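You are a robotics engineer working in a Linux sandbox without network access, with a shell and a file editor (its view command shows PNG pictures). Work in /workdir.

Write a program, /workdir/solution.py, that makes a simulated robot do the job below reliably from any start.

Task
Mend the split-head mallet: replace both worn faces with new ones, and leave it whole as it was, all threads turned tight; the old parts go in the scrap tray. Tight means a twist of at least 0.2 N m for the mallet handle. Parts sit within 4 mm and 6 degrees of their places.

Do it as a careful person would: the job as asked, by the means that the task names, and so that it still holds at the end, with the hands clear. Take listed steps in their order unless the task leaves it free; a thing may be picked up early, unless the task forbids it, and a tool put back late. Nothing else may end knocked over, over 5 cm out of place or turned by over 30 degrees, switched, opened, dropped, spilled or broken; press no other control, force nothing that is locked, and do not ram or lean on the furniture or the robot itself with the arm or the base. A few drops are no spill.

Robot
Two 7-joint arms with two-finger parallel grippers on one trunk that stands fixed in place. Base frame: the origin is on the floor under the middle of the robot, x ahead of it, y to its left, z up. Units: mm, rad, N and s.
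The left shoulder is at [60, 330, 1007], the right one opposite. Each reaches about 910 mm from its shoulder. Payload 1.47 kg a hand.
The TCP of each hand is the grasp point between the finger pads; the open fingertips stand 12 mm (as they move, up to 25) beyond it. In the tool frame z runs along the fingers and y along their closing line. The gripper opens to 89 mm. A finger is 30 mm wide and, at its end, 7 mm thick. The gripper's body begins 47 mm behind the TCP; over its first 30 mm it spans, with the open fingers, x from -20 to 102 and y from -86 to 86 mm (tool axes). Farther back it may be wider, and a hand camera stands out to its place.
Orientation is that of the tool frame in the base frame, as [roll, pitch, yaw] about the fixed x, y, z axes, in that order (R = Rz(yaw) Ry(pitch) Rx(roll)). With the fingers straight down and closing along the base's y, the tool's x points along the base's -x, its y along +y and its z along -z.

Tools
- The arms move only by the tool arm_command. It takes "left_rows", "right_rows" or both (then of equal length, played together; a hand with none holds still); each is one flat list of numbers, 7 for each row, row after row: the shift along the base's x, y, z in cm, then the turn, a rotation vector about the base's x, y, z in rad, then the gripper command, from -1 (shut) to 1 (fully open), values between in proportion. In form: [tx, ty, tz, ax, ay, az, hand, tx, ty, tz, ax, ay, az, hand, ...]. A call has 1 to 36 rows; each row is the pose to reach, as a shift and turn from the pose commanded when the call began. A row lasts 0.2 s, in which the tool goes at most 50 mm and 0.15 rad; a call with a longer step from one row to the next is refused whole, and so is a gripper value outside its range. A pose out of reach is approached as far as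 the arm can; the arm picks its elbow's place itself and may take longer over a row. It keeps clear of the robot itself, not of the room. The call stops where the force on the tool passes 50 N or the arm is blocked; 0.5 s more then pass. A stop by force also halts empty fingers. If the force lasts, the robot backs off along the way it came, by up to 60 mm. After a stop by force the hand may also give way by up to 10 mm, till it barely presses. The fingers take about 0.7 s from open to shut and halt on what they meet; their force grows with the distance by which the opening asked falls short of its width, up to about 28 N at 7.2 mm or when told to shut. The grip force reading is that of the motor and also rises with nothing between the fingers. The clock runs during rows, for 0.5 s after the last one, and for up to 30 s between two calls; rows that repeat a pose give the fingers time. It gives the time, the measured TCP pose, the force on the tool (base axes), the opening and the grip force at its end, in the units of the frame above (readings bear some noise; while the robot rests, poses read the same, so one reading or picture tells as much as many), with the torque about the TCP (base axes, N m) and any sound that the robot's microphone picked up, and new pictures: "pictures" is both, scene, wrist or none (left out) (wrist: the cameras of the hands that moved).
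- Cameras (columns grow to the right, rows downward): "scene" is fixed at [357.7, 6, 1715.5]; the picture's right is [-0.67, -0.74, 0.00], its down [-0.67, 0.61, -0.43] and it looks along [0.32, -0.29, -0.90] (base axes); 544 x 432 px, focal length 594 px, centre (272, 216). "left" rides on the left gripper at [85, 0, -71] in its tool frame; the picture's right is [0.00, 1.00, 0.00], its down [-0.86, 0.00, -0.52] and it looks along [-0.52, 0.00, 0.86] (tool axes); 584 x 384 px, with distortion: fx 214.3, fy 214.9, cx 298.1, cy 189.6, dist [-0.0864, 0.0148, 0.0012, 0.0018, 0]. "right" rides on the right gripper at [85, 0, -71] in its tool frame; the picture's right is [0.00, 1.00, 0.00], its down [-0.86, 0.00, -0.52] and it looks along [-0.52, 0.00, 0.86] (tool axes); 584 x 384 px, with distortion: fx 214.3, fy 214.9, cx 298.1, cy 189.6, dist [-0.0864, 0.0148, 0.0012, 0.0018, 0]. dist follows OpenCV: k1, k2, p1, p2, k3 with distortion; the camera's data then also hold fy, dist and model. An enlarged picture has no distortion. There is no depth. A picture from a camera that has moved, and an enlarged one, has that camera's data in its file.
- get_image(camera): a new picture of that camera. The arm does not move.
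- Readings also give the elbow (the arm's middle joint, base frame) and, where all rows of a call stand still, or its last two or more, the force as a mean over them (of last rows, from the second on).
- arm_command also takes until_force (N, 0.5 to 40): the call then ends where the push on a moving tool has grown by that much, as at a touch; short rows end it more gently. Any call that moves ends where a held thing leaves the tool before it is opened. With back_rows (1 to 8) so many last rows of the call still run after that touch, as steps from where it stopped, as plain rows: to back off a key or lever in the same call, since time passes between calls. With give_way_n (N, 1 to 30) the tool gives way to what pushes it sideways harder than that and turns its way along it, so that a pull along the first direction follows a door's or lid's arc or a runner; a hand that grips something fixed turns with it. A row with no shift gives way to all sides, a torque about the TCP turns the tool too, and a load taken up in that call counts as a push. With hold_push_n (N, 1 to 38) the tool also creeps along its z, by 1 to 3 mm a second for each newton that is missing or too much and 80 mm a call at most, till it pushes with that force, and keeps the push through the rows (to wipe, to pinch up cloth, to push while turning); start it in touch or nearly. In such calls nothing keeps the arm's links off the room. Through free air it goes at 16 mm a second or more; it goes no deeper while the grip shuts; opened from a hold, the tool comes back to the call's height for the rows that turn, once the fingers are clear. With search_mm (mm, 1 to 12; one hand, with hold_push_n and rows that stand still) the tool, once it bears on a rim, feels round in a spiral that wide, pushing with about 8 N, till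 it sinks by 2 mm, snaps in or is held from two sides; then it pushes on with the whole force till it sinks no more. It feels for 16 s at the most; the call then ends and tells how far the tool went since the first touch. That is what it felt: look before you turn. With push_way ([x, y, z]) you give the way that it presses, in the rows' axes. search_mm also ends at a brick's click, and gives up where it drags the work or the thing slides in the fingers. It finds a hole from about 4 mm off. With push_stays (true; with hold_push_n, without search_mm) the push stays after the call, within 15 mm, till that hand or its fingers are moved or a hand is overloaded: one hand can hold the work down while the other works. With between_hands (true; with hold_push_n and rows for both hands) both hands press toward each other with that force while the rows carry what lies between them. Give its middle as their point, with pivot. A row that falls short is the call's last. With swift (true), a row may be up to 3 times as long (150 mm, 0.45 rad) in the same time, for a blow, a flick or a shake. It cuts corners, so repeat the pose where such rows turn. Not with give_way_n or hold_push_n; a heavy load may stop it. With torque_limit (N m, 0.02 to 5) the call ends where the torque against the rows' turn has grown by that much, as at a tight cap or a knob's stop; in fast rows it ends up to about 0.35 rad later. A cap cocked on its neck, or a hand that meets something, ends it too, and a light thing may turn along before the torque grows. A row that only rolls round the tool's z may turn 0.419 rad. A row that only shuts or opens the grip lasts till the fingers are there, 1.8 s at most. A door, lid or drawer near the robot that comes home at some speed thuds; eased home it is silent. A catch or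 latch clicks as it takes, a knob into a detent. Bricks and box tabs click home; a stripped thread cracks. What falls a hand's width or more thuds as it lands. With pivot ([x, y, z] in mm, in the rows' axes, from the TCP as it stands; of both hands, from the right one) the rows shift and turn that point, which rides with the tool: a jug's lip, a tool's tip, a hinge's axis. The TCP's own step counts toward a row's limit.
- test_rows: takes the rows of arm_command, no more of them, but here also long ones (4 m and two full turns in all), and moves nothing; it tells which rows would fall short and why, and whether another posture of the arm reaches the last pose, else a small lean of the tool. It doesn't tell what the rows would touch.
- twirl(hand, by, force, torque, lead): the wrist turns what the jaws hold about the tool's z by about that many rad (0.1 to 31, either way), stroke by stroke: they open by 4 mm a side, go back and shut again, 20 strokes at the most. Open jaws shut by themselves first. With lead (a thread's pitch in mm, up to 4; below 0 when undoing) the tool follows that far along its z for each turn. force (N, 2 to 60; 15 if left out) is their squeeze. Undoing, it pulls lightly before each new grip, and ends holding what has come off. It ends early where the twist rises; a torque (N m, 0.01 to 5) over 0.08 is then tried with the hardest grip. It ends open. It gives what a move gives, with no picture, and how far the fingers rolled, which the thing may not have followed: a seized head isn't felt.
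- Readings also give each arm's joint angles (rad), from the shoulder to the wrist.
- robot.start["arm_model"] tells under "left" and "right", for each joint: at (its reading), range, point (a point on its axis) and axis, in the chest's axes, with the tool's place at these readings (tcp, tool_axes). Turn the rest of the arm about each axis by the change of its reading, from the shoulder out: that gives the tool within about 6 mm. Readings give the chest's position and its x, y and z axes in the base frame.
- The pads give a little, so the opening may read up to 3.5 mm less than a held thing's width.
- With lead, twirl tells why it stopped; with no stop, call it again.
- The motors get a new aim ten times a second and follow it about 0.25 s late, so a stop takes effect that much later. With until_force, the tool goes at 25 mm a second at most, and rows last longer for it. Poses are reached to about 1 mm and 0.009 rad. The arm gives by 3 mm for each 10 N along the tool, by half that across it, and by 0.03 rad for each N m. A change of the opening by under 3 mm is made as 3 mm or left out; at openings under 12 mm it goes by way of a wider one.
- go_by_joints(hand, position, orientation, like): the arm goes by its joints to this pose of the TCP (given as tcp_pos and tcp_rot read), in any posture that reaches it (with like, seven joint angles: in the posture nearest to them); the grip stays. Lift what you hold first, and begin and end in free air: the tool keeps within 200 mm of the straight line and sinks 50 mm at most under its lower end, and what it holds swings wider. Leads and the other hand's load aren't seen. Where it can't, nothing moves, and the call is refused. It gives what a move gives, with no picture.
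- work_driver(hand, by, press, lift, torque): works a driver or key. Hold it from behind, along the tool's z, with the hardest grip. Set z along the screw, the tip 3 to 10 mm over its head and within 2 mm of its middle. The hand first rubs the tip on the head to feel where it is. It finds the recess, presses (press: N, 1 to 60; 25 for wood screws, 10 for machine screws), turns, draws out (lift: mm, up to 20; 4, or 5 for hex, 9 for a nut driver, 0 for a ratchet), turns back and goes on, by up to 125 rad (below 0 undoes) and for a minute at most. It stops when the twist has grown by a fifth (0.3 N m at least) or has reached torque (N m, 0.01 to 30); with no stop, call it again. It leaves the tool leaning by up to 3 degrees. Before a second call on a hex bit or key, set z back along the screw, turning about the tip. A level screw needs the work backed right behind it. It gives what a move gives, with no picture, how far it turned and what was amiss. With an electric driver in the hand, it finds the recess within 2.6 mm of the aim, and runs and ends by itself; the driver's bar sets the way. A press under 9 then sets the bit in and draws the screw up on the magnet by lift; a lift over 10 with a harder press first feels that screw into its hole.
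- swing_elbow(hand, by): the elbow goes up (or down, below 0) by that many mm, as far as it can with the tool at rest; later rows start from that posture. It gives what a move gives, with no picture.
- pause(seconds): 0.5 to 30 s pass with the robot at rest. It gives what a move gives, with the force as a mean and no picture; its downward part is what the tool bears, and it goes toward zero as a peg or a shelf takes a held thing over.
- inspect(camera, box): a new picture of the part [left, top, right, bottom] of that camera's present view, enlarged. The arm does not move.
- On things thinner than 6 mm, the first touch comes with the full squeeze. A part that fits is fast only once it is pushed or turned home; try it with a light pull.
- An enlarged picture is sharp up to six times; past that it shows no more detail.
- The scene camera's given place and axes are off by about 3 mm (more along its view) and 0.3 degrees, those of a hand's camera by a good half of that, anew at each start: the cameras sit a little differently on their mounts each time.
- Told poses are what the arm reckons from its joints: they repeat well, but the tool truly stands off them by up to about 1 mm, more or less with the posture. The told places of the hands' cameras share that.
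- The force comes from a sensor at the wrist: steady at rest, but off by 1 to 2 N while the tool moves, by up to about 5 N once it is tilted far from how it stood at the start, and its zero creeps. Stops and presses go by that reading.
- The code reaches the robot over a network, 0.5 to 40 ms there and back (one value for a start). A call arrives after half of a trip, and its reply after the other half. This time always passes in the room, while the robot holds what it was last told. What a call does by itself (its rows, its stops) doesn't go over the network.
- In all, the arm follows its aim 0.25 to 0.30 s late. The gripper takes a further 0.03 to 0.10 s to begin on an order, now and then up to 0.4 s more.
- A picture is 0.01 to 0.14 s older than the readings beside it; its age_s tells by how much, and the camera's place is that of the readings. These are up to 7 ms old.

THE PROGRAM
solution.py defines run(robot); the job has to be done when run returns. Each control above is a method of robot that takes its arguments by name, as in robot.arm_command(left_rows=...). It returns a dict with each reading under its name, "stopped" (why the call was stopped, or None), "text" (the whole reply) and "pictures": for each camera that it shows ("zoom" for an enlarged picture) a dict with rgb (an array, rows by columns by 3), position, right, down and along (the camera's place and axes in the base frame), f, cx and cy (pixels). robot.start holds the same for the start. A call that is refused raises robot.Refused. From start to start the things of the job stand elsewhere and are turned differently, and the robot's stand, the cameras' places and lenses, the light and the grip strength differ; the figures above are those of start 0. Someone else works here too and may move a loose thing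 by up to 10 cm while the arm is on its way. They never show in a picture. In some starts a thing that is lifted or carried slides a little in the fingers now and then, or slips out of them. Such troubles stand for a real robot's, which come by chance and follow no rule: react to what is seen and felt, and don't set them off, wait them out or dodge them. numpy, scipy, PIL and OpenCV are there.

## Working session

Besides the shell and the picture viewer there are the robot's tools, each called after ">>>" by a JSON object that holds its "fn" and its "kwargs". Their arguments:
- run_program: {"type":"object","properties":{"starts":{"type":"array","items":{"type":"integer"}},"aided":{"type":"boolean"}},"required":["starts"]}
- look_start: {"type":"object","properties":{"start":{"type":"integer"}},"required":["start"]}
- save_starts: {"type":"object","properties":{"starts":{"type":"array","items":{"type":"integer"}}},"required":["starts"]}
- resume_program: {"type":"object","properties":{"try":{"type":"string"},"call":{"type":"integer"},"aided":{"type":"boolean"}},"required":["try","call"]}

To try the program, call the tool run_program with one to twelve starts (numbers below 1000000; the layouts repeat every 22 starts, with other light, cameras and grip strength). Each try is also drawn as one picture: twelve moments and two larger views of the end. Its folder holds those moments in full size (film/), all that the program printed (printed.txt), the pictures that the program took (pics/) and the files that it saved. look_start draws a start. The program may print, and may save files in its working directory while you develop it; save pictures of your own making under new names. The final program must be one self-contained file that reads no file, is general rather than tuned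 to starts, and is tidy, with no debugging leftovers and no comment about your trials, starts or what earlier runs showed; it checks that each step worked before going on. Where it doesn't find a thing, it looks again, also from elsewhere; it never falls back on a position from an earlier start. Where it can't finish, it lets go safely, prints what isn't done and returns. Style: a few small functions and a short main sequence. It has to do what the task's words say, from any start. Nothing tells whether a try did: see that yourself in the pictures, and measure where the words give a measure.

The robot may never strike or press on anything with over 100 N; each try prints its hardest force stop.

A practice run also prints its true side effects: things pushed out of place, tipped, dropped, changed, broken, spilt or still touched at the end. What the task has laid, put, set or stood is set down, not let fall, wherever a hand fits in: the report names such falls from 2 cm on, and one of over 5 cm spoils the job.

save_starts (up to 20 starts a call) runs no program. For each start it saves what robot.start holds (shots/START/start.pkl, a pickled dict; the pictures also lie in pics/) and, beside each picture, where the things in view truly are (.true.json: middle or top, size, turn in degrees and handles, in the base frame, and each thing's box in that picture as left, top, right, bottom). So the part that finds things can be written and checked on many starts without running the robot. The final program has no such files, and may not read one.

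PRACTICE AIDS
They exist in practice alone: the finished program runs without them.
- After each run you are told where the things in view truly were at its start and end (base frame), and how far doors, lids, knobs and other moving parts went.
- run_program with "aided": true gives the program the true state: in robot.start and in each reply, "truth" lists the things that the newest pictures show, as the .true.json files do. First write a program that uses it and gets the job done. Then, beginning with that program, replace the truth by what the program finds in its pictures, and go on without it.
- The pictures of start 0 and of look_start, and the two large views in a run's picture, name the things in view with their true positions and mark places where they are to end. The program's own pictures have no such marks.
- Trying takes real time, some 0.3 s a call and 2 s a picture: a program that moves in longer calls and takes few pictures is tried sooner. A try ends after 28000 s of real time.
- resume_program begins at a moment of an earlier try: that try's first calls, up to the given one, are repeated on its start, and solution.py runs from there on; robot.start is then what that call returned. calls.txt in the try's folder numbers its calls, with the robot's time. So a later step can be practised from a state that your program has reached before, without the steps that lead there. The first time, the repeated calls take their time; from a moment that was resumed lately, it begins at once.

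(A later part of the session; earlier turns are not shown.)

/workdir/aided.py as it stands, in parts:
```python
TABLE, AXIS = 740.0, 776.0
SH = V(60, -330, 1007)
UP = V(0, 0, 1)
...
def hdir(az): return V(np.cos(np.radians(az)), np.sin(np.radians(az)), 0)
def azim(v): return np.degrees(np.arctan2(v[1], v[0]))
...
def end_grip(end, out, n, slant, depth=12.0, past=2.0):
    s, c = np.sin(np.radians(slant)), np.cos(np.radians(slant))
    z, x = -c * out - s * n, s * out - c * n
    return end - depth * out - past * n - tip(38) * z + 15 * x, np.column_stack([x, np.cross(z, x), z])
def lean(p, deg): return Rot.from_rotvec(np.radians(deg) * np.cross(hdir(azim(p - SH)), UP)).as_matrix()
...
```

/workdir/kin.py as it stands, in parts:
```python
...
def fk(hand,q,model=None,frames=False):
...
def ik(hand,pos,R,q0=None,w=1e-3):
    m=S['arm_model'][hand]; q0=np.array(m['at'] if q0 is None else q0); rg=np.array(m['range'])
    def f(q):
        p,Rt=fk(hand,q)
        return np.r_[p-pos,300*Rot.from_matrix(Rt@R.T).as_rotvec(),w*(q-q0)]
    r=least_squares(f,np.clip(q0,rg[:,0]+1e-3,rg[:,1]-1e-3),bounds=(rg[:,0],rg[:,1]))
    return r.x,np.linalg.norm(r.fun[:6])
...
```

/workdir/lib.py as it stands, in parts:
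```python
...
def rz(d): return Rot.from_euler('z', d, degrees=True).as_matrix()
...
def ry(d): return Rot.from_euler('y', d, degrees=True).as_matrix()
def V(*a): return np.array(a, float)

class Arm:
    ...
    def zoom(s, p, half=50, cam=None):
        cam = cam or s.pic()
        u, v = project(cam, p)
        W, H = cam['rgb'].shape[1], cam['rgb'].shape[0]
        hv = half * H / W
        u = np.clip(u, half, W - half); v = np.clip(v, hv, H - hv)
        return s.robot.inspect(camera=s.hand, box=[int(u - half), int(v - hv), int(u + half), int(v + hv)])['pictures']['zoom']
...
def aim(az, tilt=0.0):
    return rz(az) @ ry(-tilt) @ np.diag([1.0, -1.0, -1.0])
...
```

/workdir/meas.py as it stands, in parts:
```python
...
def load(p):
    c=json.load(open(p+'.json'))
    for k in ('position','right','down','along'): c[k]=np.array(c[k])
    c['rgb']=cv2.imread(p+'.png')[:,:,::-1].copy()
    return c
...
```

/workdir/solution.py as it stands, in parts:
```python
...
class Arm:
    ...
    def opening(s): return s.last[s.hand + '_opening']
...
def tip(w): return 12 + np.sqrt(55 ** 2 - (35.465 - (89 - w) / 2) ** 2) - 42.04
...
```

View /workdir/pics/t1.png

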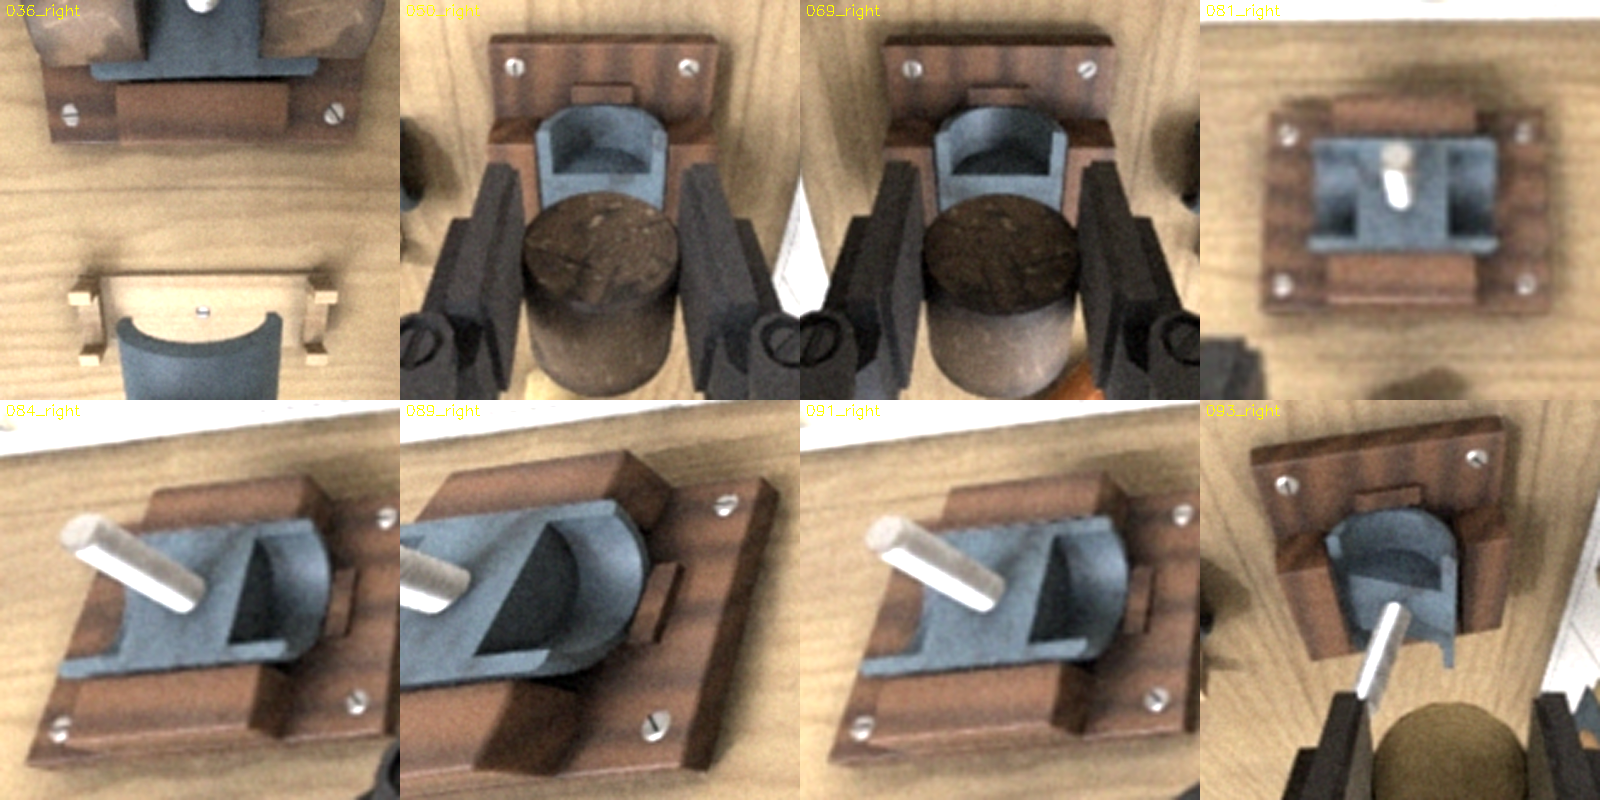

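```bash
cd /workdir && f=$(ls runs/00[4-9]*/pics/*zoom.json | head -40); for i in $f; do echo $i; done | head -30; cat $(echo $f | cut -d' ' -f1); echo; python3 - <<'E'
import pickle,numpy as np,cv2,glob
S=pickle.load(open('shots/0/start.pkl','rb'))
print(S.keys()); 
for h in ('left','right'): print(np.array(S['arm_model'][h]['range']).T)
for f in glob.glob('runs/00[4-9]*/pics/*zoom.png')[:6]: print(f,cv2.imread(f).shape)
import json
for s in range(22):
    T=[]
    for f in glob.glob(f'shots/{s}/pics/*.true.json'): T+=json.load(open(f))['things']
    d={}
    for t in T: d[(t['name'],tuple(t.get('centre',t.get('top'))))]=t['yaw']
    print(s,[(k[1][:2]) for k in d if k[0]=='new face'],[(k[1][:2],v) for k,v in d.items() if k[0]=='scrap'],[k[1][1] for k in d if k[0]=='mallet handle'],[(k[1],v) for k,v in d.items() if 'leaflet' in k[0]])
E
```

```text
runs/004_start0/pics/003_zoom.json
runs/004_start0/pics/006_zoom.json
runs/004_start0/pics/011_zoom.json
runs/004_start0/pics/014_zoom.json
runs/004_start0/pics/018_zoom.json
runs/004_start0/pics/029_zoom.json
runs/005_start0/pics/041_zoom.json
runs/005_start0/pics/044_zoom.json
runs/008_start5/pics/040_zoom.json
runs/008_start5/pics/045_zoom.json
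runs/008_start5/pics/049_zoom.json
runs/008_start5/pics/052_zoom.json
runs/008_start5/pics/062_zoom.json
runs/008_start5/pics/066_zoom.json
runs/009_start5/pics/042_zoom.json
runs/009_start5/pics/047_zoom.json
runs/009_start5/pics/051_zoom.json
runs/009_start5/pics/054_zoom.json
runs/009_start5/pics/064_zoom.json
runs/009_start5/pics/069_zoom.json
{"position": [474.2, -229.9, 1072.2], "right": [-0.0003, 1.0, -0.0013], "down": [0.8564, 0.001, 0.5163], "along": [0.5163, -0.001, -0.8564], "f": 380.9, "cx": 294.3, "cy": 53.6, "age_s": 0.025}
dict_keys(['stopped', 'text', 'time_s', 'left_tcp_pos', 'left_tcp_rot', 'left_wrist_force', 'left_moment', 'left_opening', 'left_grasp_force', 'left_joint angles', 'left_elbow', 'right_tcp_pos', 'right_tcp_rot', 'right_wrist_force', 'right_moment', 'right_opening', 'right_grasp_force', 'right_joint angles', 'right_elbow', 'chest position', 'chest axes', 'pictures', 'arm_model'])
[[-3.05433 -2.02458 -3.05433 -0.05236 -3.05433 -1.65806 -3.05433]
 [ 3.05433  2.05949  3.05433  3.15905  3.05433  3.10669  3.05433]]
[[-3.05433 -2.02458 -3.05433 -0.05236 -3.05433 -1.65806 -3.05433]
 [ 3.05433  2.05949  3.05433  3.15905  3.05433  3.10669  3.05433]]
runs/008_start5/pics/052_zoom.png (385, 584, 3)
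runs/008_start5/pics/062_zoom.png (385, 584, 3)
runs/008_start5/pics/045_zoom.png (385, 584, 3)
runs/008_start5/pics/040_zoom.png (385, 584, 3)
runs/008_start5/pics/049_zoom.png (385, 584, 3)
runs/008_start5/pics/066_zoom.png (385, 584, 3)
0 [(646.0, -349.0), (729.0, -348.0)] [((671.0, -41.0), -63.0)] [-230.0] []
1 [(643.0, -323.0), (745.0, -448.0)] [((657.0, 3.0), -55.0)] [-180.0] []
2 [(622.0, -335.0), (742.0, -412.0)] [((678.0, -79.0), -95.0)] [-230.0] []
3 [(726.0, -366.0), (608.0, -405.0)] [((652.0, -62.0), -176.0)] [-230.0] []
4 [(617.0, -523.0), (734.0, -372.0)] [((666.0, -30.0), -65.0)] [-230.0] []
5 [(700.0, -354.0), (663.0, -238.0)] [((646.0, 59.0), -50.0)] [-130.0] []
6 [(840.0, -441.0), (595.0, -314.0)] [((620.0, 31.0), 76.0)] [-130.0] []
7 [(732.0, -486.0), (580.0, -334.0)] [((642.0, -47.0), -64.0)] [-230.0] []
8 [(819.0, -444.0), (635.0, -255.0)] [((635.0, 68.0), -110.0)] [-130.0] []
9 [(725.0, -551.0), (675.0, -412.0)] [((628.0, -18.0), -116.0)] [-230.0] []
10 [(714.0, -282.0), (831.0, -386.0)] [((670.0, 94.0), -92.0)] [-130.0] []
11 [(622.0, -314.0), (705.0, -342.0)] [((697.0, -6.0), -109.0)] [-180.0] []
12 [(646.0, -293.0), (588.0, -392.0)] [((696.0, 58.0), -125.0)] [-130.0] []
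13 [(623.0, -238.0), (671.0, -319.0)] [((665.0, 19.0), -75.0)] [-130.0] []
14 [(723.0, -236.0), (735.0, -407.0)] [((626.0, 18.0), -97.0)] [-130.0] []
15 [(803.0, -429.0), (663.0, -405.0)] [((608.0, 60.0), -90.0)] [-130.0] []
16 [(835.0, -383.0), (759.0, -368.0)] [((660.0, 47.0), -11.0)] [-130.0] []
17 [(614.0, -359.0), (740.0, -408.0)] [((679.0, 42.0), -66.0)] [-130.0] []
18 [(601.0, -361.0), (657.0, -227.0)] [((632.0, 62.0), -106.0)] [-130.0] []
19 [(717.0, -343.0), (622.0, -268.0)] [((648.0, -8.0), -125.0)] [-180.0] []
20 [(642.0, -210.0), (732.0, -286.0)] [((700.0, 57.0), -88.0)] [-130.0] []
21 [(751.0, -499.0), (683.0, -466.0)] [((674.0, -22.0), -98.0)] [-230.0] []
```

```bash
cd /workdir && cat > k3.py <<'E'
from kin import *
from lib import *
exec(open('aided.py').read().split('def check')[0])
import json,glob
def like(p,R):
    w=p-220*R[:,2]-SH; a=np.arctan2(w[1],w[0])
    F=rz(np.degrees(a))
    best=None
    r=np.hypot(w[0],w[1])
    return a
LAY={}
for s in range(22):
    T=[]
    for f in glob.glob(f'shots/{s}/pics/*.true.json'): T+=json.load(open(f))['things']
    LAY[s]=dict(F=sorted({tuple(t['centre']) for t in T if t['name']=='new face'}),M=[t['centre'][1] for t in T if t['name']=='mallet handle'][0],T=[(t['top'],t['yaw']) for t in T if t['name']=='scrap'][0])
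pts=np.array([[x,y,z] for x,y,z in [(15,35,25),(-15,35,25),(15,-35,25),(-15,-35,25),(-30,0,45),(-20,70,-47),(-20,-70,-47),(20,70,-47),(20,-70,-47),(103,21,-60),(103,-21,-60),(115,21,-80),(115,-21,-80),(-50,0,-150),(0,50,-150),(0,-50,-150)]])
def path(q0,q1,M):
    zmin=1e9; lf=1e9; wall=1e9; xmin=1e9
    for t in np.linspace(0,1,30):
        p,R=fk('right',q0+(q1-q0)*t); P=p+pts@R.T
        zmin=min(zmin,P[:,2].min()); wall=min(wall,P[:,1].min()-(M-366)); xmin=min(xmin,p[0])
        k=(P[:,1]>M-200)
        if k.any(): lf=min(lf,(795+(P[k,2]-740)*0.283-P[k,0]).min())
    return [round(v) for v in (zmin,lf,wall,xmin)]
if __name__=='__main__':
  for s in (5,6,8,9,16,20,21,4):
    L=LAY[s]; M=V(705,L['M'],0)
    qs,e=ik('right',V(580,-250,1060),aim(0,45),[0.1,0,0,2,0,0.3,0])
    for F in L['F']:
        F=V(*F); az=azim(F-SH); gap=F[1]-(M[1]-366)
        while gap-60*np.sin(np.radians(az))-66*np.cos(np.radians(az))<18: az-=1
        p,R=end_grip(F+17*UP,UP,-hdir(az),65)
        q0,e0=ik('right',p+[0,0,140]-10*hdir(az),R,[np.radians(az),0.5,0,2.2,0,-0.8,0])
        o=[]
        for side in (1,-1):
            out=V(0,side,0); p1,R1=end_grip(M+[0,0,AXIS]+52*out,out,ry(-12)@UP,65)
            q1,e1=ik('right',p1+[-40,0,135]+8*out,R1,[0.3,0.8,0,1.3,-0.6*side,1.1,-1.0*side])
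            o.append((round(e1),path(q0,q1,M[1])))
        print(s,F,round(az),round(e0),q0,path(qs,q0,M[1]),o)
E
python3 k3.py
```

```text
5 [ 663. -238.  757.] 9 0 [ 0.15  0.36 -0.    2.47  0.   -0.82 -0.  ] [880, 167, 176, 580] [(0, [812, 83, 178, 640]), (0, [834, 103, 104, 640])]
5 [ 700. -354.  757.] -2 0 [-0.04  0.42 -0.    2.36  0.   -0.77 -0.  ] [880, 139, 74, 580] [(0, [814, 51, 74, 662]), (0, [837, 89, 53, 662])]
6 [ 595. -314.  757.] 2 0 [ 0.03  0.21 -0.    2.73  0.   -0.94 -0.  ] [880, 225, 110, 572] [(0, [808, 92, 110, 572]), (0, [828, 120, 65, 572])]
6 [ 840. -441.  757.] -24 0 [ 0.12  0.85 -0.05  1.48  1.07 -0.51 -0.75] [880, 33, 15, 580] [(0, [838, -50, 15, 662]), (0, [879, -14, 15, 662])]
8 [ 635. -255.  757.] 7 0 [ 0.13  0.3   0.    2.58  0.   -0.87 -0.  ] [880, 195, 162, 580] [(0, [811, 90, 162, 612]), (0, [832, 111, 95, 612])]
8 [ 819. -444.  757.] -26 0 [ 0.17  0.8  -0.11  1.61  1.   -0.53 -0.61] [880, 53, 14, 580] [(0, [832, -35, 14, 662]), (0, [870, 2, 14, 662])]
9 [ 675. -412.  757.] -8 0 [-0.13  0.38 -0.    2.43  0.   -0.8  -0.  ] [880, 155, 122, 580] [(0, [817, 78, 122, 652]), (0, [827, 105, 68, 652])]
9 [ 725. -551.  757.] -30 0 [-0.06  0.58 -0.1   2.05  0.55 -0.65 -0.24] [880, 107, 12, 580] [(0, [824, 29, 12, 662]), (0, [841, 70, 12, 662])]
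16 [ 759. -368.  757.] -3 0 [-0.05  0.54 -0.    2.13  0.   -0.66 -0.  ] [880, 86, 61, 580] [(0, [818, 22, 61, 662]), (0, [842, 65, 51, 662])]
16 [ 835. -383.  757.] -4 0 [-0.07  0.72 -0.    1.79  0.   -0.5  -0.  ] [880, 25, 47, 580] [(0, [823, -22, 47, 662]), (0, [849, 22, 47, 662])]
20 [ 642. -210.  757.] 12 0 [ 0.2   0.33 -0.    2.53  0.   -0.85 -0.  ] [880, 188, 176, 580] [(0, [812, 95, 202, 619]), (0, [833, 109, 114, 619])]
20 [ 732. -286.  757.] 4 0 [ 0.07  0.49 -0.    2.23  0.   -0.71 -0.  ] [880, 98, 135, 580] [(0, [816, 47, 135, 662]), (0, [840, 75, 88, 662])]
21 [ 683. -466.  757.] -12 0 [-0.21  0.41 -0.    2.37  0.   -0.78 -0.  ] [880, 148, 74, 580] [(0, [818, 67, 74, 660]), (0, [828, 103, 42, 660])]
21 [ 751. -499.  757.] -14 0 [-0.24  0.57 -0.    2.08  0.   -0.64 -0.  ] [880, 94, 43, 580] [(0, [824, 32, 43, 662]), (0, [835, 83, 33, 662])]
4 [ 617. -523.  757.] -19 0 [-0.33  0.32 -0.    2.55  0.   -0.86 -0.  ] [880, 195, 26, 580] [(0, [815, 82, 26, 595]), (0, [824, 120, 4, 595])]
4 [ 734. -372.  757.] -4 0 [-0.06  0.49 -0.    2.23  0.   -0.71 -0.  ] [880, 96, 158, 580] [(0, [821, 56, 158, 662]), (0, [831, 77, 89, 662])]
```

```bash
cd /workdir && cat > k4.py <<'E'
from k3 import *
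for s in range(22):
    L=LAY[s]; M=V(705,L['M'],0)
    qs,e=ik('right',V(580,-250,1060),aim(0,45),[0.1,0,0,2,0,0.3,0])
    qh,e=ik('right',V(600,M[1]-130,950),aim(0,10),[0.0,0.3,0,1.8,0,0.9,0])
    for F in L['F']:
        F=V(*F); az=azim(F-SH); gap=F[1]-(M[1]-366)
        while gap-60*np.sin(np.radians(az))-66*np.cos(np.radians(az))<18: az-=1
        p,R=end_grip(F+17*UP,UP,-hdir(az),65)
        q0,e0=ik('right',p+[0,0,140]-10*hdir(az),R,[np.radians(az),0.5,0,2.2,0,-0.8,0])
        q1,e0=ik('right',p+[0,0,140]-max(0,F[0]-650)*hdir(azim(F-SH)),R,q0)
        print(s,F,round(az),path(qs,q0,M[1]),path(q0,qh,M[1]),path(q1,qh,M[1]))
print(qh)
E
python3 k4.py
```

```text
0 [ 646. -349.  757.] -2 [880, 183, 179, 580] [852, 155, 166, 600] [853, 150, 166, 600]
0 [ 729. -348.  757.] -2 [880, 101, 180, 580] [861, 99, 166, 600] [853, 148, 166, 600]
1 [ 643. -323.  757.] 1 [880, 186, 152, 580] [852, 157, 152, 600] [853, 152, 152, 600]
1 [ 745. -448.  757.] -10 [880, 104, 39, 580] [864, 88, 39, 600] [854, 143, 53, 600]
2 [ 622. -335.  757.] -1 [880, 204, 192, 580] [849, 167, 166, 599] [850, 162, 166, 600]
2 [ 742. -412.  757.] -7 [880, 88, 121, 580] [863, 87, 121, 600] [854, 146, 131, 600]
3 [ 608. -405.  757.] -8 [880, 211, 129, 580] [848, 171, 129, 585] [849, 167, 128, 595]
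3 [ 726. -366.  757.] -3 [880, 104, 163, 580] [861, 102, 161, 600] [853, 148, 162, 600]
4 [ 617. -523.  757.] -19 [880, 195, 26, 580] [852, 161, 26, 595] [853, 157, 22, 600]
4 [ 734. -372.  757.] -4 [880, 96, 158, 580] [862, 95, 157, 600] [853, 148, 160, 600]
5 [ 663. -238.  757.] 9 [880, 167, 176, 580] [854, 144, 166, 600] [854, 146, 166, 600]
5 [ 700. -354.  757.] -2 [880, 139, 74, 580] [857, 123, 74, 600] [853, 148, 76, 600]
6 [ 595. -314.  757.] 2 [880, 225, 110, 572] [846, 173, 110, 572] [847, 172, 110, 582]
6 [ 840. -441.  757.] -24 [880, 33, 15, 580] [880, -10, 15, 600] [871, 123, 37, 600]
7 [ 580. -334.  757.] 0 [880, 233, 192, 557] [845, 176, 166, 557] [846, 175, 166, 567]
7 [ 732. -486.  757.] -13 [880, 109, 55, 580] [863, 96, 55, 600] [855, 142, 71, 600]
8 [ 635. -255.  757.] 7 [880, 195, 162, 580] [851, 159, 162, 600] [852, 154, 163, 600]
8 [ 819. -444.  757.] -26 [880, 53, 14, 580] [880, 9, 14, 600] [873, 121, 34, 600]
9 [ 675. -412.  757.] -8 [880, 155, 122, 580] [855, 138, 122, 600] [854, 146, 124, 600]
9 [ 725. -551.  757.] -30 [880, 107, 12, 580] [869, 85, 12, 600] [868, 118, 31, 600]
10 [ 714. -282.  757.] 4 [880, 116, 139, 580] [859, 113, 139, 600] [853, 147, 135, 600]
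10 [ 831. -386.  757.] -4 [880, 28, 44, 580] [872, 17, 44, 600] [851, 147, 57, 600]
11 [ 622. -314.  757.] 2 [880, 205, 160, 580] [849, 167, 160, 599] [850, 162, 160, 600]
11 [ 705. -342.  757.] -1 [880, 125, 135, 580] [858, 120, 135, 600] [853, 149, 136, 600]
12 [ 588. -392.  757.] -7 [880, 224, 41, 565] [846, 173, 41, 565] [847, 171, 40, 575]
12 [ 646. -293.  757.] 4 [880, 184, 128, 580] [852, 154, 128, 600] [853, 149, 129, 600]
13 [ 623. -238.  757.] 9 [880, 206, 176, 580] [850, 164, 166, 600] [851, 160, 166, 600]
13 [ 671. -319.  757.] 1 [880, 159, 106, 580] [854, 141, 106, 600] [853, 147, 105, 600]
14 [ 723. -236.  757.] 8 [880, 107, 176, 580] [860, 105, 166, 600] [854, 146, 166, 600]
14 [ 735. -407.  757.] -7 [880, 124, 26, 580] [862, 97, 26, 600] [853, 144, 34, 600]
15 [ 663. -405.  757.] -7 [880, 178, 29, 580] [854, 142, 29, 600] [853, 143, 29, 600]
15 [ 803. -429.  757.] -15 [880, 70, 14, 580] [873, 40, 14, 600] [852, 130, 31, 600]
16 [ 759. -368.  757.] -3 [880, 86, 61, 580] [864, 79, 61, 600] [853, 147, 67, 600]
16 [ 835. -383.  757.] -4 [880, 25, 47, 580] [873, 14, 47, 600] [853, 147, 59, 600]
17 [ 614. -359.  757.] -3 [880, 209, 70, 580] [848, 169, 70, 591] [849, 164, 70, 600]
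17 [ 740. -408.  757.] -7 [880, 120, 25, 580] [862, 93, 25, 600] [853, 143, 34, 600]
18 [ 601. -361.  757.] -3 [880, 218, 68, 578] [847, 172, 68, 578] [848, 170, 68, 588]
18 [ 657. -227.  757.] 10 [880, 173, 176, 580] [854, 147, 166, 600] [854, 146, 166, 600]
19 [ 622. -268.  757.] 6 [880, 206, 200, 580] [850, 165, 166, 599] [851, 161, 166, 600]
19 [ 717. -343.  757.] -1 [880, 113, 134, 580] [860, 110, 134, 600] [853, 149, 135, 600]
20 [ 642. -210.  757.] 12 [880, 188, 176, 580] [852, 155, 166, 600] [853, 150, 166, 600]
20 [ 732. -286.  757.] 4 [880, 98, 135, 580] [861, 97, 135, 600] [853, 147, 131, 600]
21 [ 683. -466.  757.] -12 [880, 148, 74, 580] [857, 130, 74, 600] [855, 144, 79, 600]
21 [ 751. -499.  757.] -14 [880, 94, 43, 580] [866, 84, 43, 600] [855, 142, 64, 600]
[-0.04  0.13 -0.02  1.99  0.02  0.85 -0.07]
```

```bash
cd /workdir && mkdir -p src && cat > src/core.py <<'E'
import cv2
import numpy as np
from scipy.optimize import least_squares, minimize
from scipy.spatial.transform import Rotation

# Heights above the bench and sizes of the parts, in mm.
BENCH = 740.0
AXIS, BOSS_TOP, STUD_TOP = 36.0, 69.0, 82.0
FACE_R, FACE_LEN, FACE_END = 19.0, 34.0, 52.0
SHOULDER = np.array([60.0, -330.0, 1007.0])
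UP = np.array([0.0, 0.0, 1.0])


class Failed(Exception):
    """A step did not work."""


def vec(*values):
    return np.array(values, float)


def turn(axis, degrees):
    return Rotation.from_rotvec(np.radians(degrees) * np.asarray(axis, float)).as_matrix()


def heading(azimuth):
    return turn(UP, azimuth)[:, 0]


def azimuth_of(v):
    return np.degrees(np.arctan2(v[1], v[0]))


def aim(azimuth, tilt=0.0):
    """Fingers down with the camera towards azimuth, then tilted up that way."""
    return turn(UP, azimuth) @ turn((0, 1, 0), -tilt) @ np.diag([1.0, -1.0, -1.0])


def reach(opening):
    """How far the fingertips stand beyond the TCP at this opening."""
    return np.sqrt(55.0 ** 2 - (opening / 2 - 9.0) ** 2) - 30.0


class Arm:
    """One arm, moved to absolute poses."""

    def __init__(self, robot, hand):
        self.robot, self.hand, self.grip = robot, hand, 1.0
        self.read(robot.start)

    def read(self, reply, goal=None):
        self.stopped = reply["stopped"]
        self.pos = vec(*reply[self.hand + "_tcp_pos"])
        self.rot = Rotation.from_euler("xyz", reply[self.hand + "_tcp_rot"]).as_matrix()
        self.opening = reply[self.hand + "_opening"]
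        self.force = vec(*reply[self.hand + "_wrist_force"])
        self.roll = reply[self.hand + "_joint angles"][6]
        self.goal, self.goal_rot = goal if goal and not self.stopped else (self.pos, self.rot)

    def glide(self, shift, spin=(0, 0, 0), step=35.0, **options):
        """Shift (mm) and spin (rotation vector) the tool in even rows."""
        shift, spin = vec(*shift), vec(*spin)
        count = int(min(36, 1 + max(np.linalg.norm(shift) / step, np.linalg.norm(spin) / 0.13)))
        rows = [float(v) for k in np.arange(1, count + 1) / count
                for v in (*(k * shift / 10), *(k * spin), self.grip)]
        reply = self.robot.arm_command(**{self.hand + "_rows": rows}, **options)
        self.read(reply, (self.goal + shift, Rotation.from_rotvec(spin).as_matrix() @ self.goal_rot))

    def move(self, pos=None, rot=None, step=35.0):
        pos = self.goal if pos is None else pos
        rot = self.goal_rot if rot is None else rot
        self.glide(pos - self.goal, Rotation.from_matrix(rot @ self.goal_rot.T).as_rotvec(), step)
        self.check_arrival(pos, rot)

    def check_arrival(self, pos, rot):
        if np.linalg.norm(self.pos - pos) > 5 or Rotation.from_matrix(self.rot @ rot.T).magnitude() > 0.05:
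            raise Failed(f"the {self.hand} arm did not get to {pos.round()} ({self.stopped})")

    def touch(self, shift, force, step):
        """Creep along shift; tell whether something stopped the tool."""
        self.glide(shift, step=step, until_force=force)
        return bool(self.stopped)

    def swing(self, azimuth):
        """Turn the upright hand about its axis, the way round that the wrist allows."""
        angle = np.radians((azimuth - azimuth_of(self.goal_rot[:, 0]) + 180) % 360 - 180)
        angle = min(angle + vec(-2, 0, 2) * np.pi, key=lambda a: abs(self.roll - a))
        parts = 1 + int(abs(angle) / 4.5)
        for _ in range(parts):
            self.glide((0, 0, 0), UP * angle / parts)

    def jaws(self, opening):
        self.grip = float(np.clip(opening / 44.5 - 1, -1, 1))
        self.glide((0, 0, 0))

    def by_joints(self, pos, rot, like):
        angles = Rotation.from_matrix(rot).as_euler("xyz")
        self.read(self.robot.go_by_joints(hand=self.hand, position=pos.tolist(),
                                          orientation=angles.tolist(), like=like))
        self.check_arrival(pos, rot)

    def twirl(self, **options):
        """Twirl until it ends by itself, and tell why it did."""
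        for _ in range(4):
            self.read(self.robot.twirl(hand=self.hand, force=30, **options))
            self.grip = -1.0 if "held" in (self.stopped or "") else self.opening / 44.5 - 1
            if self.stopped:
                break
        return self.stopped or ""

    def holds(self, width):
        return abs(self.opening - width) < 3.5
E
cat > src/dev.py <<'E'


import json as _json, traceback as _tb
class Spy:
    def __init__(s, robot):
        s.r, s.start, s.Refused, s.n = robot, robot.start, robot.Refused, 0
        s.f = open('log.txt', 'w'); s.j = open('calls.jsonl', 'w'); s.seen = {}; s.truth = robot.start.get('truth', [])
    def note(s, *a): print('#', *a, file=s.f, flush=True)
    def __getattr__(s, name):
        def call(**kw):
            r = getattr(s.r, name)(**kw); s.n += 1
            st = [f for f in _tb.extract_stack()[:-1] if f.name not in ('<module>',)][-6:]
            names = [f.name for f in st]
            if 'run' in names: names = names[names.index('run') + 1:]
            h = kw.get('hand') or kw.get('camera') or ('left' if 'left_rows' in kw else 'right')
            if h == 'scene': h = 'right'
            rec = {k: v for k, v in r.items() if k not in ('pictures', 'text')}; rec.update(n=s.n, call=name, by=names, hand=h)
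            s.j.write(_json.dumps(rec, default=lambda o: np.asarray(o).tolist()) + '\n'); s.j.flush()
            if name in ('get_image', 'inspect'):
                s.truth = r.get('truth', [])
                T = [f"{t['name'].replace('mallet ', '')}{[round(v) for v in t.get('centre', t.get('top'))]}/{t['yaw']:.0f}/{t.get('tilt')}" for t in s.truth
                     if t['name'] not in ('scrap tray',) and s.seen.get((t['name'], str(t.get('centre', t.get('top'))), t.get('tilt'))) is None]
                for t in s.truth: s.seen[(t['name'], str(t.get('centre', t.get('top'))), t.get('tilt'))] = 1
                print(s.n, name, h[0], '>'.join(names[-3:]), *T, file=s.f, flush=True)
            else:
                R = Rotation.from_euler('xyz', r[h + '_tcp_rot']).as_matrix()
                print(s.n, f"{r['time_s']:.0f}s", h[0], '>'.join(n for n in names if n != 'glide'), r[h + '_tcp_pos'], f"az{azimuth_of(R[:, 0]):.0f}", 'F', r[h + '_wrist_force'], 'o', r[h + '_opening'],
                      'q', np.round(r[h + '_joint angles'], 1).tolist(), (r['stopped'] or '')[-60:], file=s.f, flush=True)
            return r
        return call
_run = run
def run(robot):
    global SPY
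    SPY = Spy(robot)
    try: _run(SPY)
    except Exception:
        SPY.note(_tb.format_exc()); print(_tb.format_exc()[-400:])
E
cat > src/data.py <<'E'


def project(cam, p):
    d = np.asarray(p, float) - cam['position']
    x = d @ np.asarray(cam['right']) / (d @ np.asarray(cam['along'])); y = d @ np.asarray(cam['down']) / (d @ np.asarray(cam['along']))
    if 'dist' in cam:
        k1, k2, p1, p2, k3 = cam['dist']; r2 = x * x + y * y
        g = 1 + k1 * r2 + k2 * r2 ** 2 + k3 * r2 ** 3
        x, y = x * g + 2 * p1 * x * y + p2 * (r2 + 2 * x * x), y * g + p1 * (r2 + 2 * y * y) + 2 * p2 * x * y
    return np.stack([cam['f'] * x + cam['cx'], cam.get('fy', cam['f']) * y + cam['cy']], -1)
def zoom(a, p, r):
    s = a.robot.start; c = dict(s['pictures'][a.hand]); R0 = Rotation.from_euler('xyz', s[a.hand + '_tcp_rot']).as_matrix(); T = a.rot @ R0.T
    c['position'] = a.pos + T @ (vec(*c['position']) - s[a.hand + '_tcp_pos'])
    for k in ('right', 'down', 'along'): c[k] = T @ vec(*c[k])
    uv = project(c, p + r * np.vstack([np.eye(3)[:2], -np.eye(3)[:2]])); m = project(c, p)
    hv = float(np.clip(np.abs(uv - m).max(), 32, 190)); hu = hv * 584 / 384
    u, v = np.clip(m[0], hu, 584 - hu), np.clip(m[1], hv, 384 - hv)
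    a.robot.inspect(camera=a.hand, box=[int(u - hu), int(v - hv), int(u + hu), int(v + hv)])
def pic(a): a.robot.get_image(camera=a.hand)
def true(name): return [t for t in SPY.truth if t['name'] == name]
def centre(t): return vec(*t.get('centre', t.get('top')))
def need(a, w, what):
    if not a.holds(w): raise Failed(f'lost {what} {a.opening}')
def end_grip(end, out, n, slant, depth=12.0, past=4.0):
    s, c = np.sin(np.radians(slant)), np.cos(np.radians(slant))
    z, x = -c * out - s * n, s * out - c * n
    return end - depth * out - past * n - reach(38) * z + 15 * x, np.column_stack([x, np.cross(z, x), z])
def survey(a):
    a.by_joints(vec(580, -250, 1060), aim(0, 45), [0.1, 0, 0, 2, 0, 0.3, 0]); pic(a)

def remove_handle(a, b, M):
    a.move(M + [-90, -90, 300], aim(-90))
    a.move(M + [0, -70, 245])
    a.move(M + [0, 0, 245], step=15); zoom(a, M + [0, 0, 9], 70)
    a.swing(0); zoom(a, M + [0, 0, 9], 70)
    a.swing(90); zoom(a, M + [0, 0, 9], 70)
    a.move(M + [0, 0, 245], aim(90)); a.jaws(40)
    if 'held' not in a.twirl(by=-31, lead=-1.75): raise Failed('unscrew')
    a.move(M + [0, 0, 263], step=5); zoom(a, M + [0, 0, 90], 30)
    H = M + [-100, 20, 263]
    a.move(H, step=15); need(a, 27, 'handle')
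    a.swing(50); a.move(H, aim(50)); need(a, 27, 'handle'); pic(a)
    R = aim(-40, 85); b.jaws(60)
    b.move(H - [0, 0, 120] - 90 * R[:, 2], R); pic(b)
    b.move(H - [0, 0, 120], R, step=15); b.jaws(0); need(b, 24, 'handle'); a.jaws(40)
    a.move(H + [0, 0, 75]); pic(b)
    b.move(M + [-125, 440, 143], aim(-15, 75)); need(b, 24, 'handle'); pic(b)
    return H

def see_crown(a, M):
    a.move(M + [0, 0, 140]); a.swing(-90); a.move(rot=aim(-90)); a.jaws(70); zoom(a, M + [0, 0, 25], 65)

def remove_jaw(a, M, P):
    see_crown(a, M); a.jaws(45)
    a.move(M + [0, 0, 58 + reach(30)], step=12); a.jaws(0)
    a.move(a.goal + [0, 0, 55], step=8); need(a, 28, 'jaw'); pic(a)
    a.move(P + [0, 0, 138]); need(a, 28, 'jaw'); pic(a)
    a.move(P + [0, 0, 58 + reach(30) - 22], step=15)
    a.touch([0, 0, -16], 3, 1.5); a.jaws(45)
    a.move(P + [0, 0, 140]); zoom(a, P + [0, 0, 20], 55)

def scrap(a, M, side):
    out = vec(0, side, 0)
    p, R = end_grip(M + [0, 0, AXIS] + 52 * out, out, UP, 90, 12, 7)
    a.move(p + [0, 0, 90]); a.swing(90 * side); a.move(rot=R); a.jaws(50); zoom(a, M + [0, 0, 25], 65)
    a.move(p, R, step=15); a.jaws(0)
    a.move(p + 2 * out + [0, 0, 80], step=12); need(a, 37, 'worn'); pic(a)
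    W = M + [-70, 110, 140]
    a.move(W); a.swing(50); need(a, 37, 'worn'); a.move(rot=aim(50, 20)); pic(a)
    t = true('scrap')[0]; T = centre(t); az = (t['yaw'] + 30) % 180 - 30
    c = T + heading(az) * (-34 if side > 0 else 14)
    p, R = end_grip(17 * heading(az), heading(az), UP, 90, 12, 7); L = turn(np.cross(heading(azimuth_of(T - SHOULDER)), UP), -15)
    p, R = c + 19 * UP + L @ p, L @ R
    a.move(p + [0, 0, 60], R); pic(a); need(a, 37, 'worn')
    a.move(p + [0, 0, 12], step=15)
    a.touch([0, 0, -18], 2.5, 1.5); a.jaws(45)
    a.move(a.goal + [0, 0, 80]); pic(a)
    a.move(W, aim(50))

def new_face(a, M, side):
    survey(a)
    F = min([centre(t) for t in true('new face') if centre(t)[2] < 770], key=lambda f: f[0])
    az = azimuth_of(F - SHOULDER); gap = F[1] - (M[1] - 366)
    while gap - 60 * np.sin(np.radians(az)) - 66 * np.cos(np.radians(az)) < 18: az -= 1
    p, R = end_grip(F + 17 * UP, UP, -heading(az), 65)
    a.jaws(54)
    a.by_joints(p + [0, 0, 140] - 10 * heading(az), R, [np.radians(az), 0.5, 0, 2.2, 0, -0.8, 0]); pic(a)
    for h in (45, 0):
        F = min([centre(t) for t in true('new face')], key=lambda f: np.linalg.norm(f - F))
        p, R = end_grip(F + 17 * UP, UP, -heading(az), 65)
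        a.move(p + [0, 0, h], R, step=20 if h else 10); zoom(a, F, 40)
    a.jaws(0); need(a, 37, 'new'); zoom(a, F, 35)
    a.move(p + [0, 0, 100], step=15); need(a, 37, 'new'); pic(a)
    hub = M + [-95, -130, 200]
    a.move(hub, aim(0, 65)); need(a, 37, 'new'); pic(a)
    a.by_joints(hub, aim(0, 10), [0, 0.2, 0, 2.0, 0, 0.85, 0]); need(a, 37, 'new'); pic(a)
    out = vec(0, side, 0); n = turn((0, 1, 0), -12) @ UP
    p, R = end_grip(M + [0, 0, AXIS] + 52 * out, out, n, 65)
    a.move(p + [0, 0, 90] + 7 * out, R); need(a, 37, 'new'); zoom(a, M + [0, 0, 25], 70)
    a.move(p + [0, 0, 10] + 7 * out, R, step=20); pic(a)
    a.touch(-13 * out, 1.0, 0.5); pic(a)
    y = a.pos.copy()
    a.move(a.pos + 0.8 * out)
    a.touch([0, 0, -16], 2, 1); pic(a)
    a.jaws(48)
    a.move(a.goal + [0, 0, 90] + 10 * out, step=15); zoom(a, M + [0, 0, 25], 70)
    a.move(M + [-40, 0, 160], aim(90 * side))
    see_crown(a, M)
    a.move(M + [-60, 0, 200]); a.swing(0)

def fit_jaw(a, M, P):
    a.move(P + [0, 0, 140]); a.swing(-90); a.move(rot=aim(-90)); a.jaws(45); pic(a); zoom(a, P + [0, 0, 20], 55)
    t = true('mallet jaw')[0]; J = centre(t); J[2] -= 16.5
    az = (t['yaw'] + 180) % 180 - 180
    a.move(J + [0, 0, 22 + reach(30)], aim(az), step=15); a.jaws(0)
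    a.move(a.goal + [0, 0, 90], step=15); need(a, 28, 'jaw'); pic(a)
    a.move(M + [0, 0, 140], aim(-90)); need(a, 28, 'jaw'); pic(a)
    a.touch([0, 0, 58 + reach(30) - 144], 4, 3); pic(a); a.jaws(45)
    see_crown(a, M)

def fit_handle(a, b, M, H):
    a.move(H + [0, 0, 75]); a.swing(50); a.move(rot=aim(50)); a.jaws(50)
    b.move(H - [0, 0, 120], aim(-40, 85)); need(b, 24, 'handle'); pic(b); pic(a)
    a.move(H, step=15); a.jaws(0); need(a, 27, 'handle'); b.jaws(60)
    b.move(b.goal - 100 * b.goal_rot[:, 2]); pic(b); b.move(vec(520, 250, 1000), aim(-30, 75))
    a.swing(150); a.move(M + [-72, 0, 195], aim(150)); zoom(a, a.pos - [0, 0, 170], 30)
    a.touch([0, 0, -30], 3, 2)
    length = a.pos[2] - M[2]; SPY.note('length', length)
    a.move(M + [-72, 0, 88 + length]); zoom(a, a.pos - [0, 0, 170], 30)
    a.move(M + [0, 0, 88 + length], step=15); need(a, 27, 'handle'); zoom(a, M + [0, 0, 90], 30)
    a.touch([0, 0, -18], 3, 1.5); zoom(a, M + [0, 0, 90], 30); SPY.note('nut at', a.pos[2] - M[2] - length)
    a.glide([0, 0, -1.3], [0, 0, -4.5]); zoom(a, M + [0, 0, 90], 30)
    z = a.pos[2]; ok = a.touch([0, 0, 4], 4, 0.5); SPY.note('pull', ok, a.pos[2] - z)
    if not ok: raise Failed('not engaged')
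    a.twirl(by=31, lead=1.75, torque=0.4); pic(a)
    a.jaws(89)
    a.move(M + [0, 0, 245], aim(azimuth_of(a.goal_rot[:, 0]))); a.swing(0)
    a.move(M + [-120, 0, 250], step=20); pic(a)

def run(robot):
    a = Arm(robot, 'right'); b = Arm(robot, 'left')
    b.by_joints(vec(520, 250, 1000), aim(-30, 75), [0.3, 0.4, 0, 1.9, 0, -0.5, 0])
    survey(a)
    M = centre(true('mallet jaw')[0]); M[2] = 740; zoom(a, M + [0, 0, 9], 75)
    P = M + [-123, 0, 0]
    try:
        H = remove_handle(a, b, M)
        remove_jaw(a, M, P)
        scrap(a, M, 1); scrap(a, M, -1)
        see_crown(a, M); a.move(M + [-60, 0, 200]); a.swing(0)
        new_face(a, M, 1); new_face(a, M, -1)
        fit_jaw(a, M, P)
        fit_handle(a, b, M, H)
    except Failed as e:
        print('FAILED', e); SPY.note('FAILED', e); pic(a); pic(b); robot.get_image(camera='scene')
E
cat src/core.py src/data.py src/dev.py > solution.py; python3 - <<'E'
import sys; sys.path.insert(0,'/workdir')
import solution as s, lib, numpy as np
for w in (12,30,38,60,89): print(s.reach(w), lib.tip(w))
print(np.abs(s.aim(30,40)-lib.aim(30,40)).max())
exec(open('/workdir/aided.py').read().split('def check')[0], lib.__dict__)
T=np.array([700,50,744.]); print(lib.lean(T,15)@[0,0,-1], s.turn(np.cross(s.heading(s.azimuth_of(T - s.SHOULDER)), s.UP), -15)@[0,0,-1])
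E
```

```text
24.918120870983927 24.87619774711282
24.671747731346578 24.635577500379462
24.083269131959838 24.049728923336268
20.833060108555337 20.807505101037158
12.008927622589937 11.998479694203972
0.0
[ 0.22  0.13 -0.97] [-0.22 -0.13 -0.97]
```

```bash
cd /workdir && sed -i 's/SHOULDER)), UP), -15)/SHOULDER)), UP), 15)/' src/data.py && cat src/core.py src/data.py src/dev.py > solution.py
```

```text
(no output)
```

>>> {"fn": "run_program", "kwargs": {"starts": [6,9,20,3], "aided": true}}

```text
start 6: the program ran to its end; ended at 426 s after 221 calls; force stops 0; side effects: sm handle is still touched; picture: runs/012_start6/film.png
truly, at the start (base frame, mm): new face middle [840.0, -441.0, 757.0], turned 21.0 degrees; new face middle [595.0, -314.0, 757.0], turned 12.0 degrees; mallet jaw middle [705.0, -130.0, 793.0], turned -90.0 degrees; mallet handle middle [705.0, -130.0, 917.0], turned -90.0 degrees; worn face middle [705.0, -95.0, 776.0], turned -177.0 degrees; worn face middle [705.0, -165.0, 776.0], turned -165.0 degrees; scrap top [620.0, 31.0, 744.0], turned 76.0 degrees
truly, at the end (base frame, mm): new face middle [705.0, -166.0, 776.0], turned 0.0 degrees; new face middle [705.0, -94.0, 776.0], turned 3.0 degrees; mallet jaw middle [705.0, -130.0, 793.0], turned -90.0 degrees; mallet handle middle [704.0, -132.0, 932.0], turned -108.0 degrees; worn face middle [613.0, -1.0, 763.0], turned -13.0 degrees; worn face middle [623.0, 47.0, 763.0], turned -14.0 degrees; scrap top [620.0, 31.0, 744.0], turned 76.0 degrees; mallet leaflet middle [824.0, -63.0, 890.0], turned -88.0 degrees; mallet crown middle [705.0, -130.0, 787.0], turned -90.0 degrees; nail set middle [684.0, 216.0, 756.0], turned -90.0 degrees; scrap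 tray middle [620.0, 31.0, 753.0], turned 76.0 degrees; green curved claw hammer middle [690.0, 314.0, 751.0], turned -90.0 degrees; yellow tack hammer middle [678.0, 448.0, 748.0], turned -90.0 degrees; hammer peg middle [622.0, 561.0, 782.0], turned -90.0 degrees; hammer peg middle [664.0, 561.0, 782.0], turned -90.0 degrees; hammer peg middle [706.0, 561.0, 782.0], turned -90.0 degrees
FAILED not engaged

start 9: the program ran to its end; ended at 420 s after 221 calls; force stops 0; side effects: sm handle is still touched; picture: runs/012_start9/film.png
truly, at the start (base frame, mm): new face middle [725.0, -551.0, 757.0], turned -36.0 degrees; new face middle [675.0, -412.0, 757.0], turned -24.0 degrees; mallet jaw middle [705.0, -230.0, 793.0], turned -90.0 degrees; mallet handle middle [705.0, -230.0, 917.0], turned -90.0 degrees; worn face middle [705.0, -195.0, 776.0], turned -177.0 degrees; worn face middle [705.0, -265.0, 776.0], turned -165.0 degrees; scrap top [628.0, -18.0, 744.0], turned -116.0 degrees; scrap tray middle [628.0, -18.0, 753.0], turned -116.0 degrees
truly, at the end (base frame, mm): new face middle [704.0, -266.0, 776.0], turned 0.0 degrees; new face middle [704.0, -194.0, 776.0], turned 0.0 degrees; mallet jaw middle [704.0, -231.0, 793.0], turned -90.0 degrees; mallet handle middle [705.0, -231.0, 932.0], turned 73.0 degrees; worn face middle [615.0, -47.0, 763.0], turned -25.0 degrees; worn face middle [634.0, -2.0, 763.0], turned -26.0 degrees; scrap top [628.0, -18.0, 744.0], turned -116.0 degrees; mallet leaflet middle [846.0, -230.0, 890.0], turned -90.0 degrees; mallet crown middle [705.0, -230.0, 787.0], turned -90.0 degrees; hammer peg middle [622.0, 461.0, 782.0], turned -90.0 degrees; nail set middle [684.0, 116.0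, 756.0], turned -90.0 degrees; hammer peg middle [664.0, 461.0, 782.0], turned -90.0 degrees; scrap tray middle [628.0, -18.0, 753.0], turned -116.0 degrees; green curved claw hammer middle [690.0, 214.0, 751.0], turned -90.0 degrees; yellow tack hammer middle [678.0, 348.0, 748.0], turned -90.0 degrees; hammer peg middle [622.0, 509.0, 782.0], turned -90.0 degrees
FAILED not engaged

start 20: the program ran to its end; ended at 414 s after 221 calls; force stops 0; side effects: sm handle is still touched; picture: runs/012_start20/film.png
truly, at the start (base frame, mm): new face middle [642.0, -210.0, 757.0], turned 51.0 degrees; new face middle [732.0, -286.0, 757.0], turned 45.0 degrees; mallet jaw middle [705.0, -130.0, 793.0], turned -90.0 degrees; mallet handle middle [705.0, -130.0, 917.0], turned -90.0 degrees; worn face middle [705.0, -95.0, 776.0], turned -177.0 degrees; worn face middle [705.0, -165.0, 776.0], turned -165.0 degrees; scrap top [700.0, 57.0, 744.0], turned -88.0 degrees; scrap tray middle [700.0, 57.0, 753.0], turned -88.0 degrees
truly, at the end (base frame, mm): new face middle [704.0, -94.0, 779.0], turned 180.0 degrees; new face middle [704.0, -166.0, 779.0], turned 0.0 degrees; mallet jaw middle [704.0, -131.0, 796.0], turned -90.0 degrees; mallet handle middle [704.0, -130.0, 926.0], turned 72.0 degrees; worn face middle [701.0, 25.0, 763.0], turned 3.0 degrees; worn face middle [700.0, 73.0, 763.0], turned 3.0 degrees; scrap top [700.0, 57.0, 744.0], turned -88.0 degrees; mallet leaflet middle [838.0, -45.0, 890.0], turned -92.0 degrees; mallet crown middle [704.0, -130.0, 790.0], turned -90.0 degrees; nail set middle [684.0, 216.0, 756.0], turned -90.0 degrees; scrap tray middle [700.0, 57.0, 753.0], turned -88.0 degrees; green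 curved claw hammer middle [690.0, 314.0, 751.0], turned -90.0 degrees; yellow tack hammer middle [678.0, 448.0, 748.0], turned -90.0 degrees; hammer peg middle [622.0, 561.0, 782.0], turned -90.0 degrees; hammer peg middle [664.0, 561.0, 782.0], turned -90.0 degrees; hammer peg middle [706.0, 561.0, 782.0], turned -90.0 degrees
FAILED not engaged

start 3: the program ran to its end; ended at 412 s after 221 calls; force stops 0; side effects: sm handle is still touched; picture: runs/012_start3/film.png
truly, at the start (base frame, mm): new face middle [726.0, -366.0, 757.0], turned -29.0 degrees; new face middle [608.0, -405.0, 757.0], turned 8.0 degrees; mallet jaw middle [705.0, -230.0, 793.0], turned -90.0 degrees; mallet handle middle [705.0, -230.0, 917.0], turned -90.0 degrees; worn face middle [705.0, -195.0, 776.0], turned -177.0 degrees; worn face middle [705.0, -265.0, 776.0], turned -165.0 degrees; scrap top [652.0, -62.0, 744.0], turned -176.0 degrees
truly, at the end (base frame, mm): new face middle [705.0, -266.0, 776.0], turned 180.0 degrees; new face middle [705.0, -193.0, 776.0], turned 180.0 degrees; mallet jaw middle [705.0, -230.0, 793.0], turned -90.0 degrees; mallet handle middle [702.0, -231.0, 931.0], turned 72.0 degrees; worn face middle [622.0, -65.0, 763.0], turned 94.0 degrees; worn face middle [669.0, -49.0, 763.0], turned -86.0 degrees; scrap top [652.0, -62.0, 744.0], turned -176.0 degrees; mallet leaflet middle [846.0, -230.0, 890.0], turned -90.0 degrees; mallet crown middle [705.0, -230.0, 787.0], turned -90.0 degrees; scrap tray middle [652.0, -62.0, 753.0], turned -176.0 degrees; hammer peg middle [622.0, 461.0, 782.0], turned -90.0 degrees; nail set middle [684.0, 116.0, 756.0], turned -90.0 degrees; hammer peg middle [664.0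, 461.0, 782.0], turned -90.0 degrees; green curved claw hammer middle [690.0, 214.0, 751.0], turned -90.0 degrees; yellow tack hammer middle [678.0, 348.0, 748.0], turned -90.0 degrees; hammer peg middle [622.0, 509.0, 782.0], turned -90.0 degrees
FAILED not engaged
```

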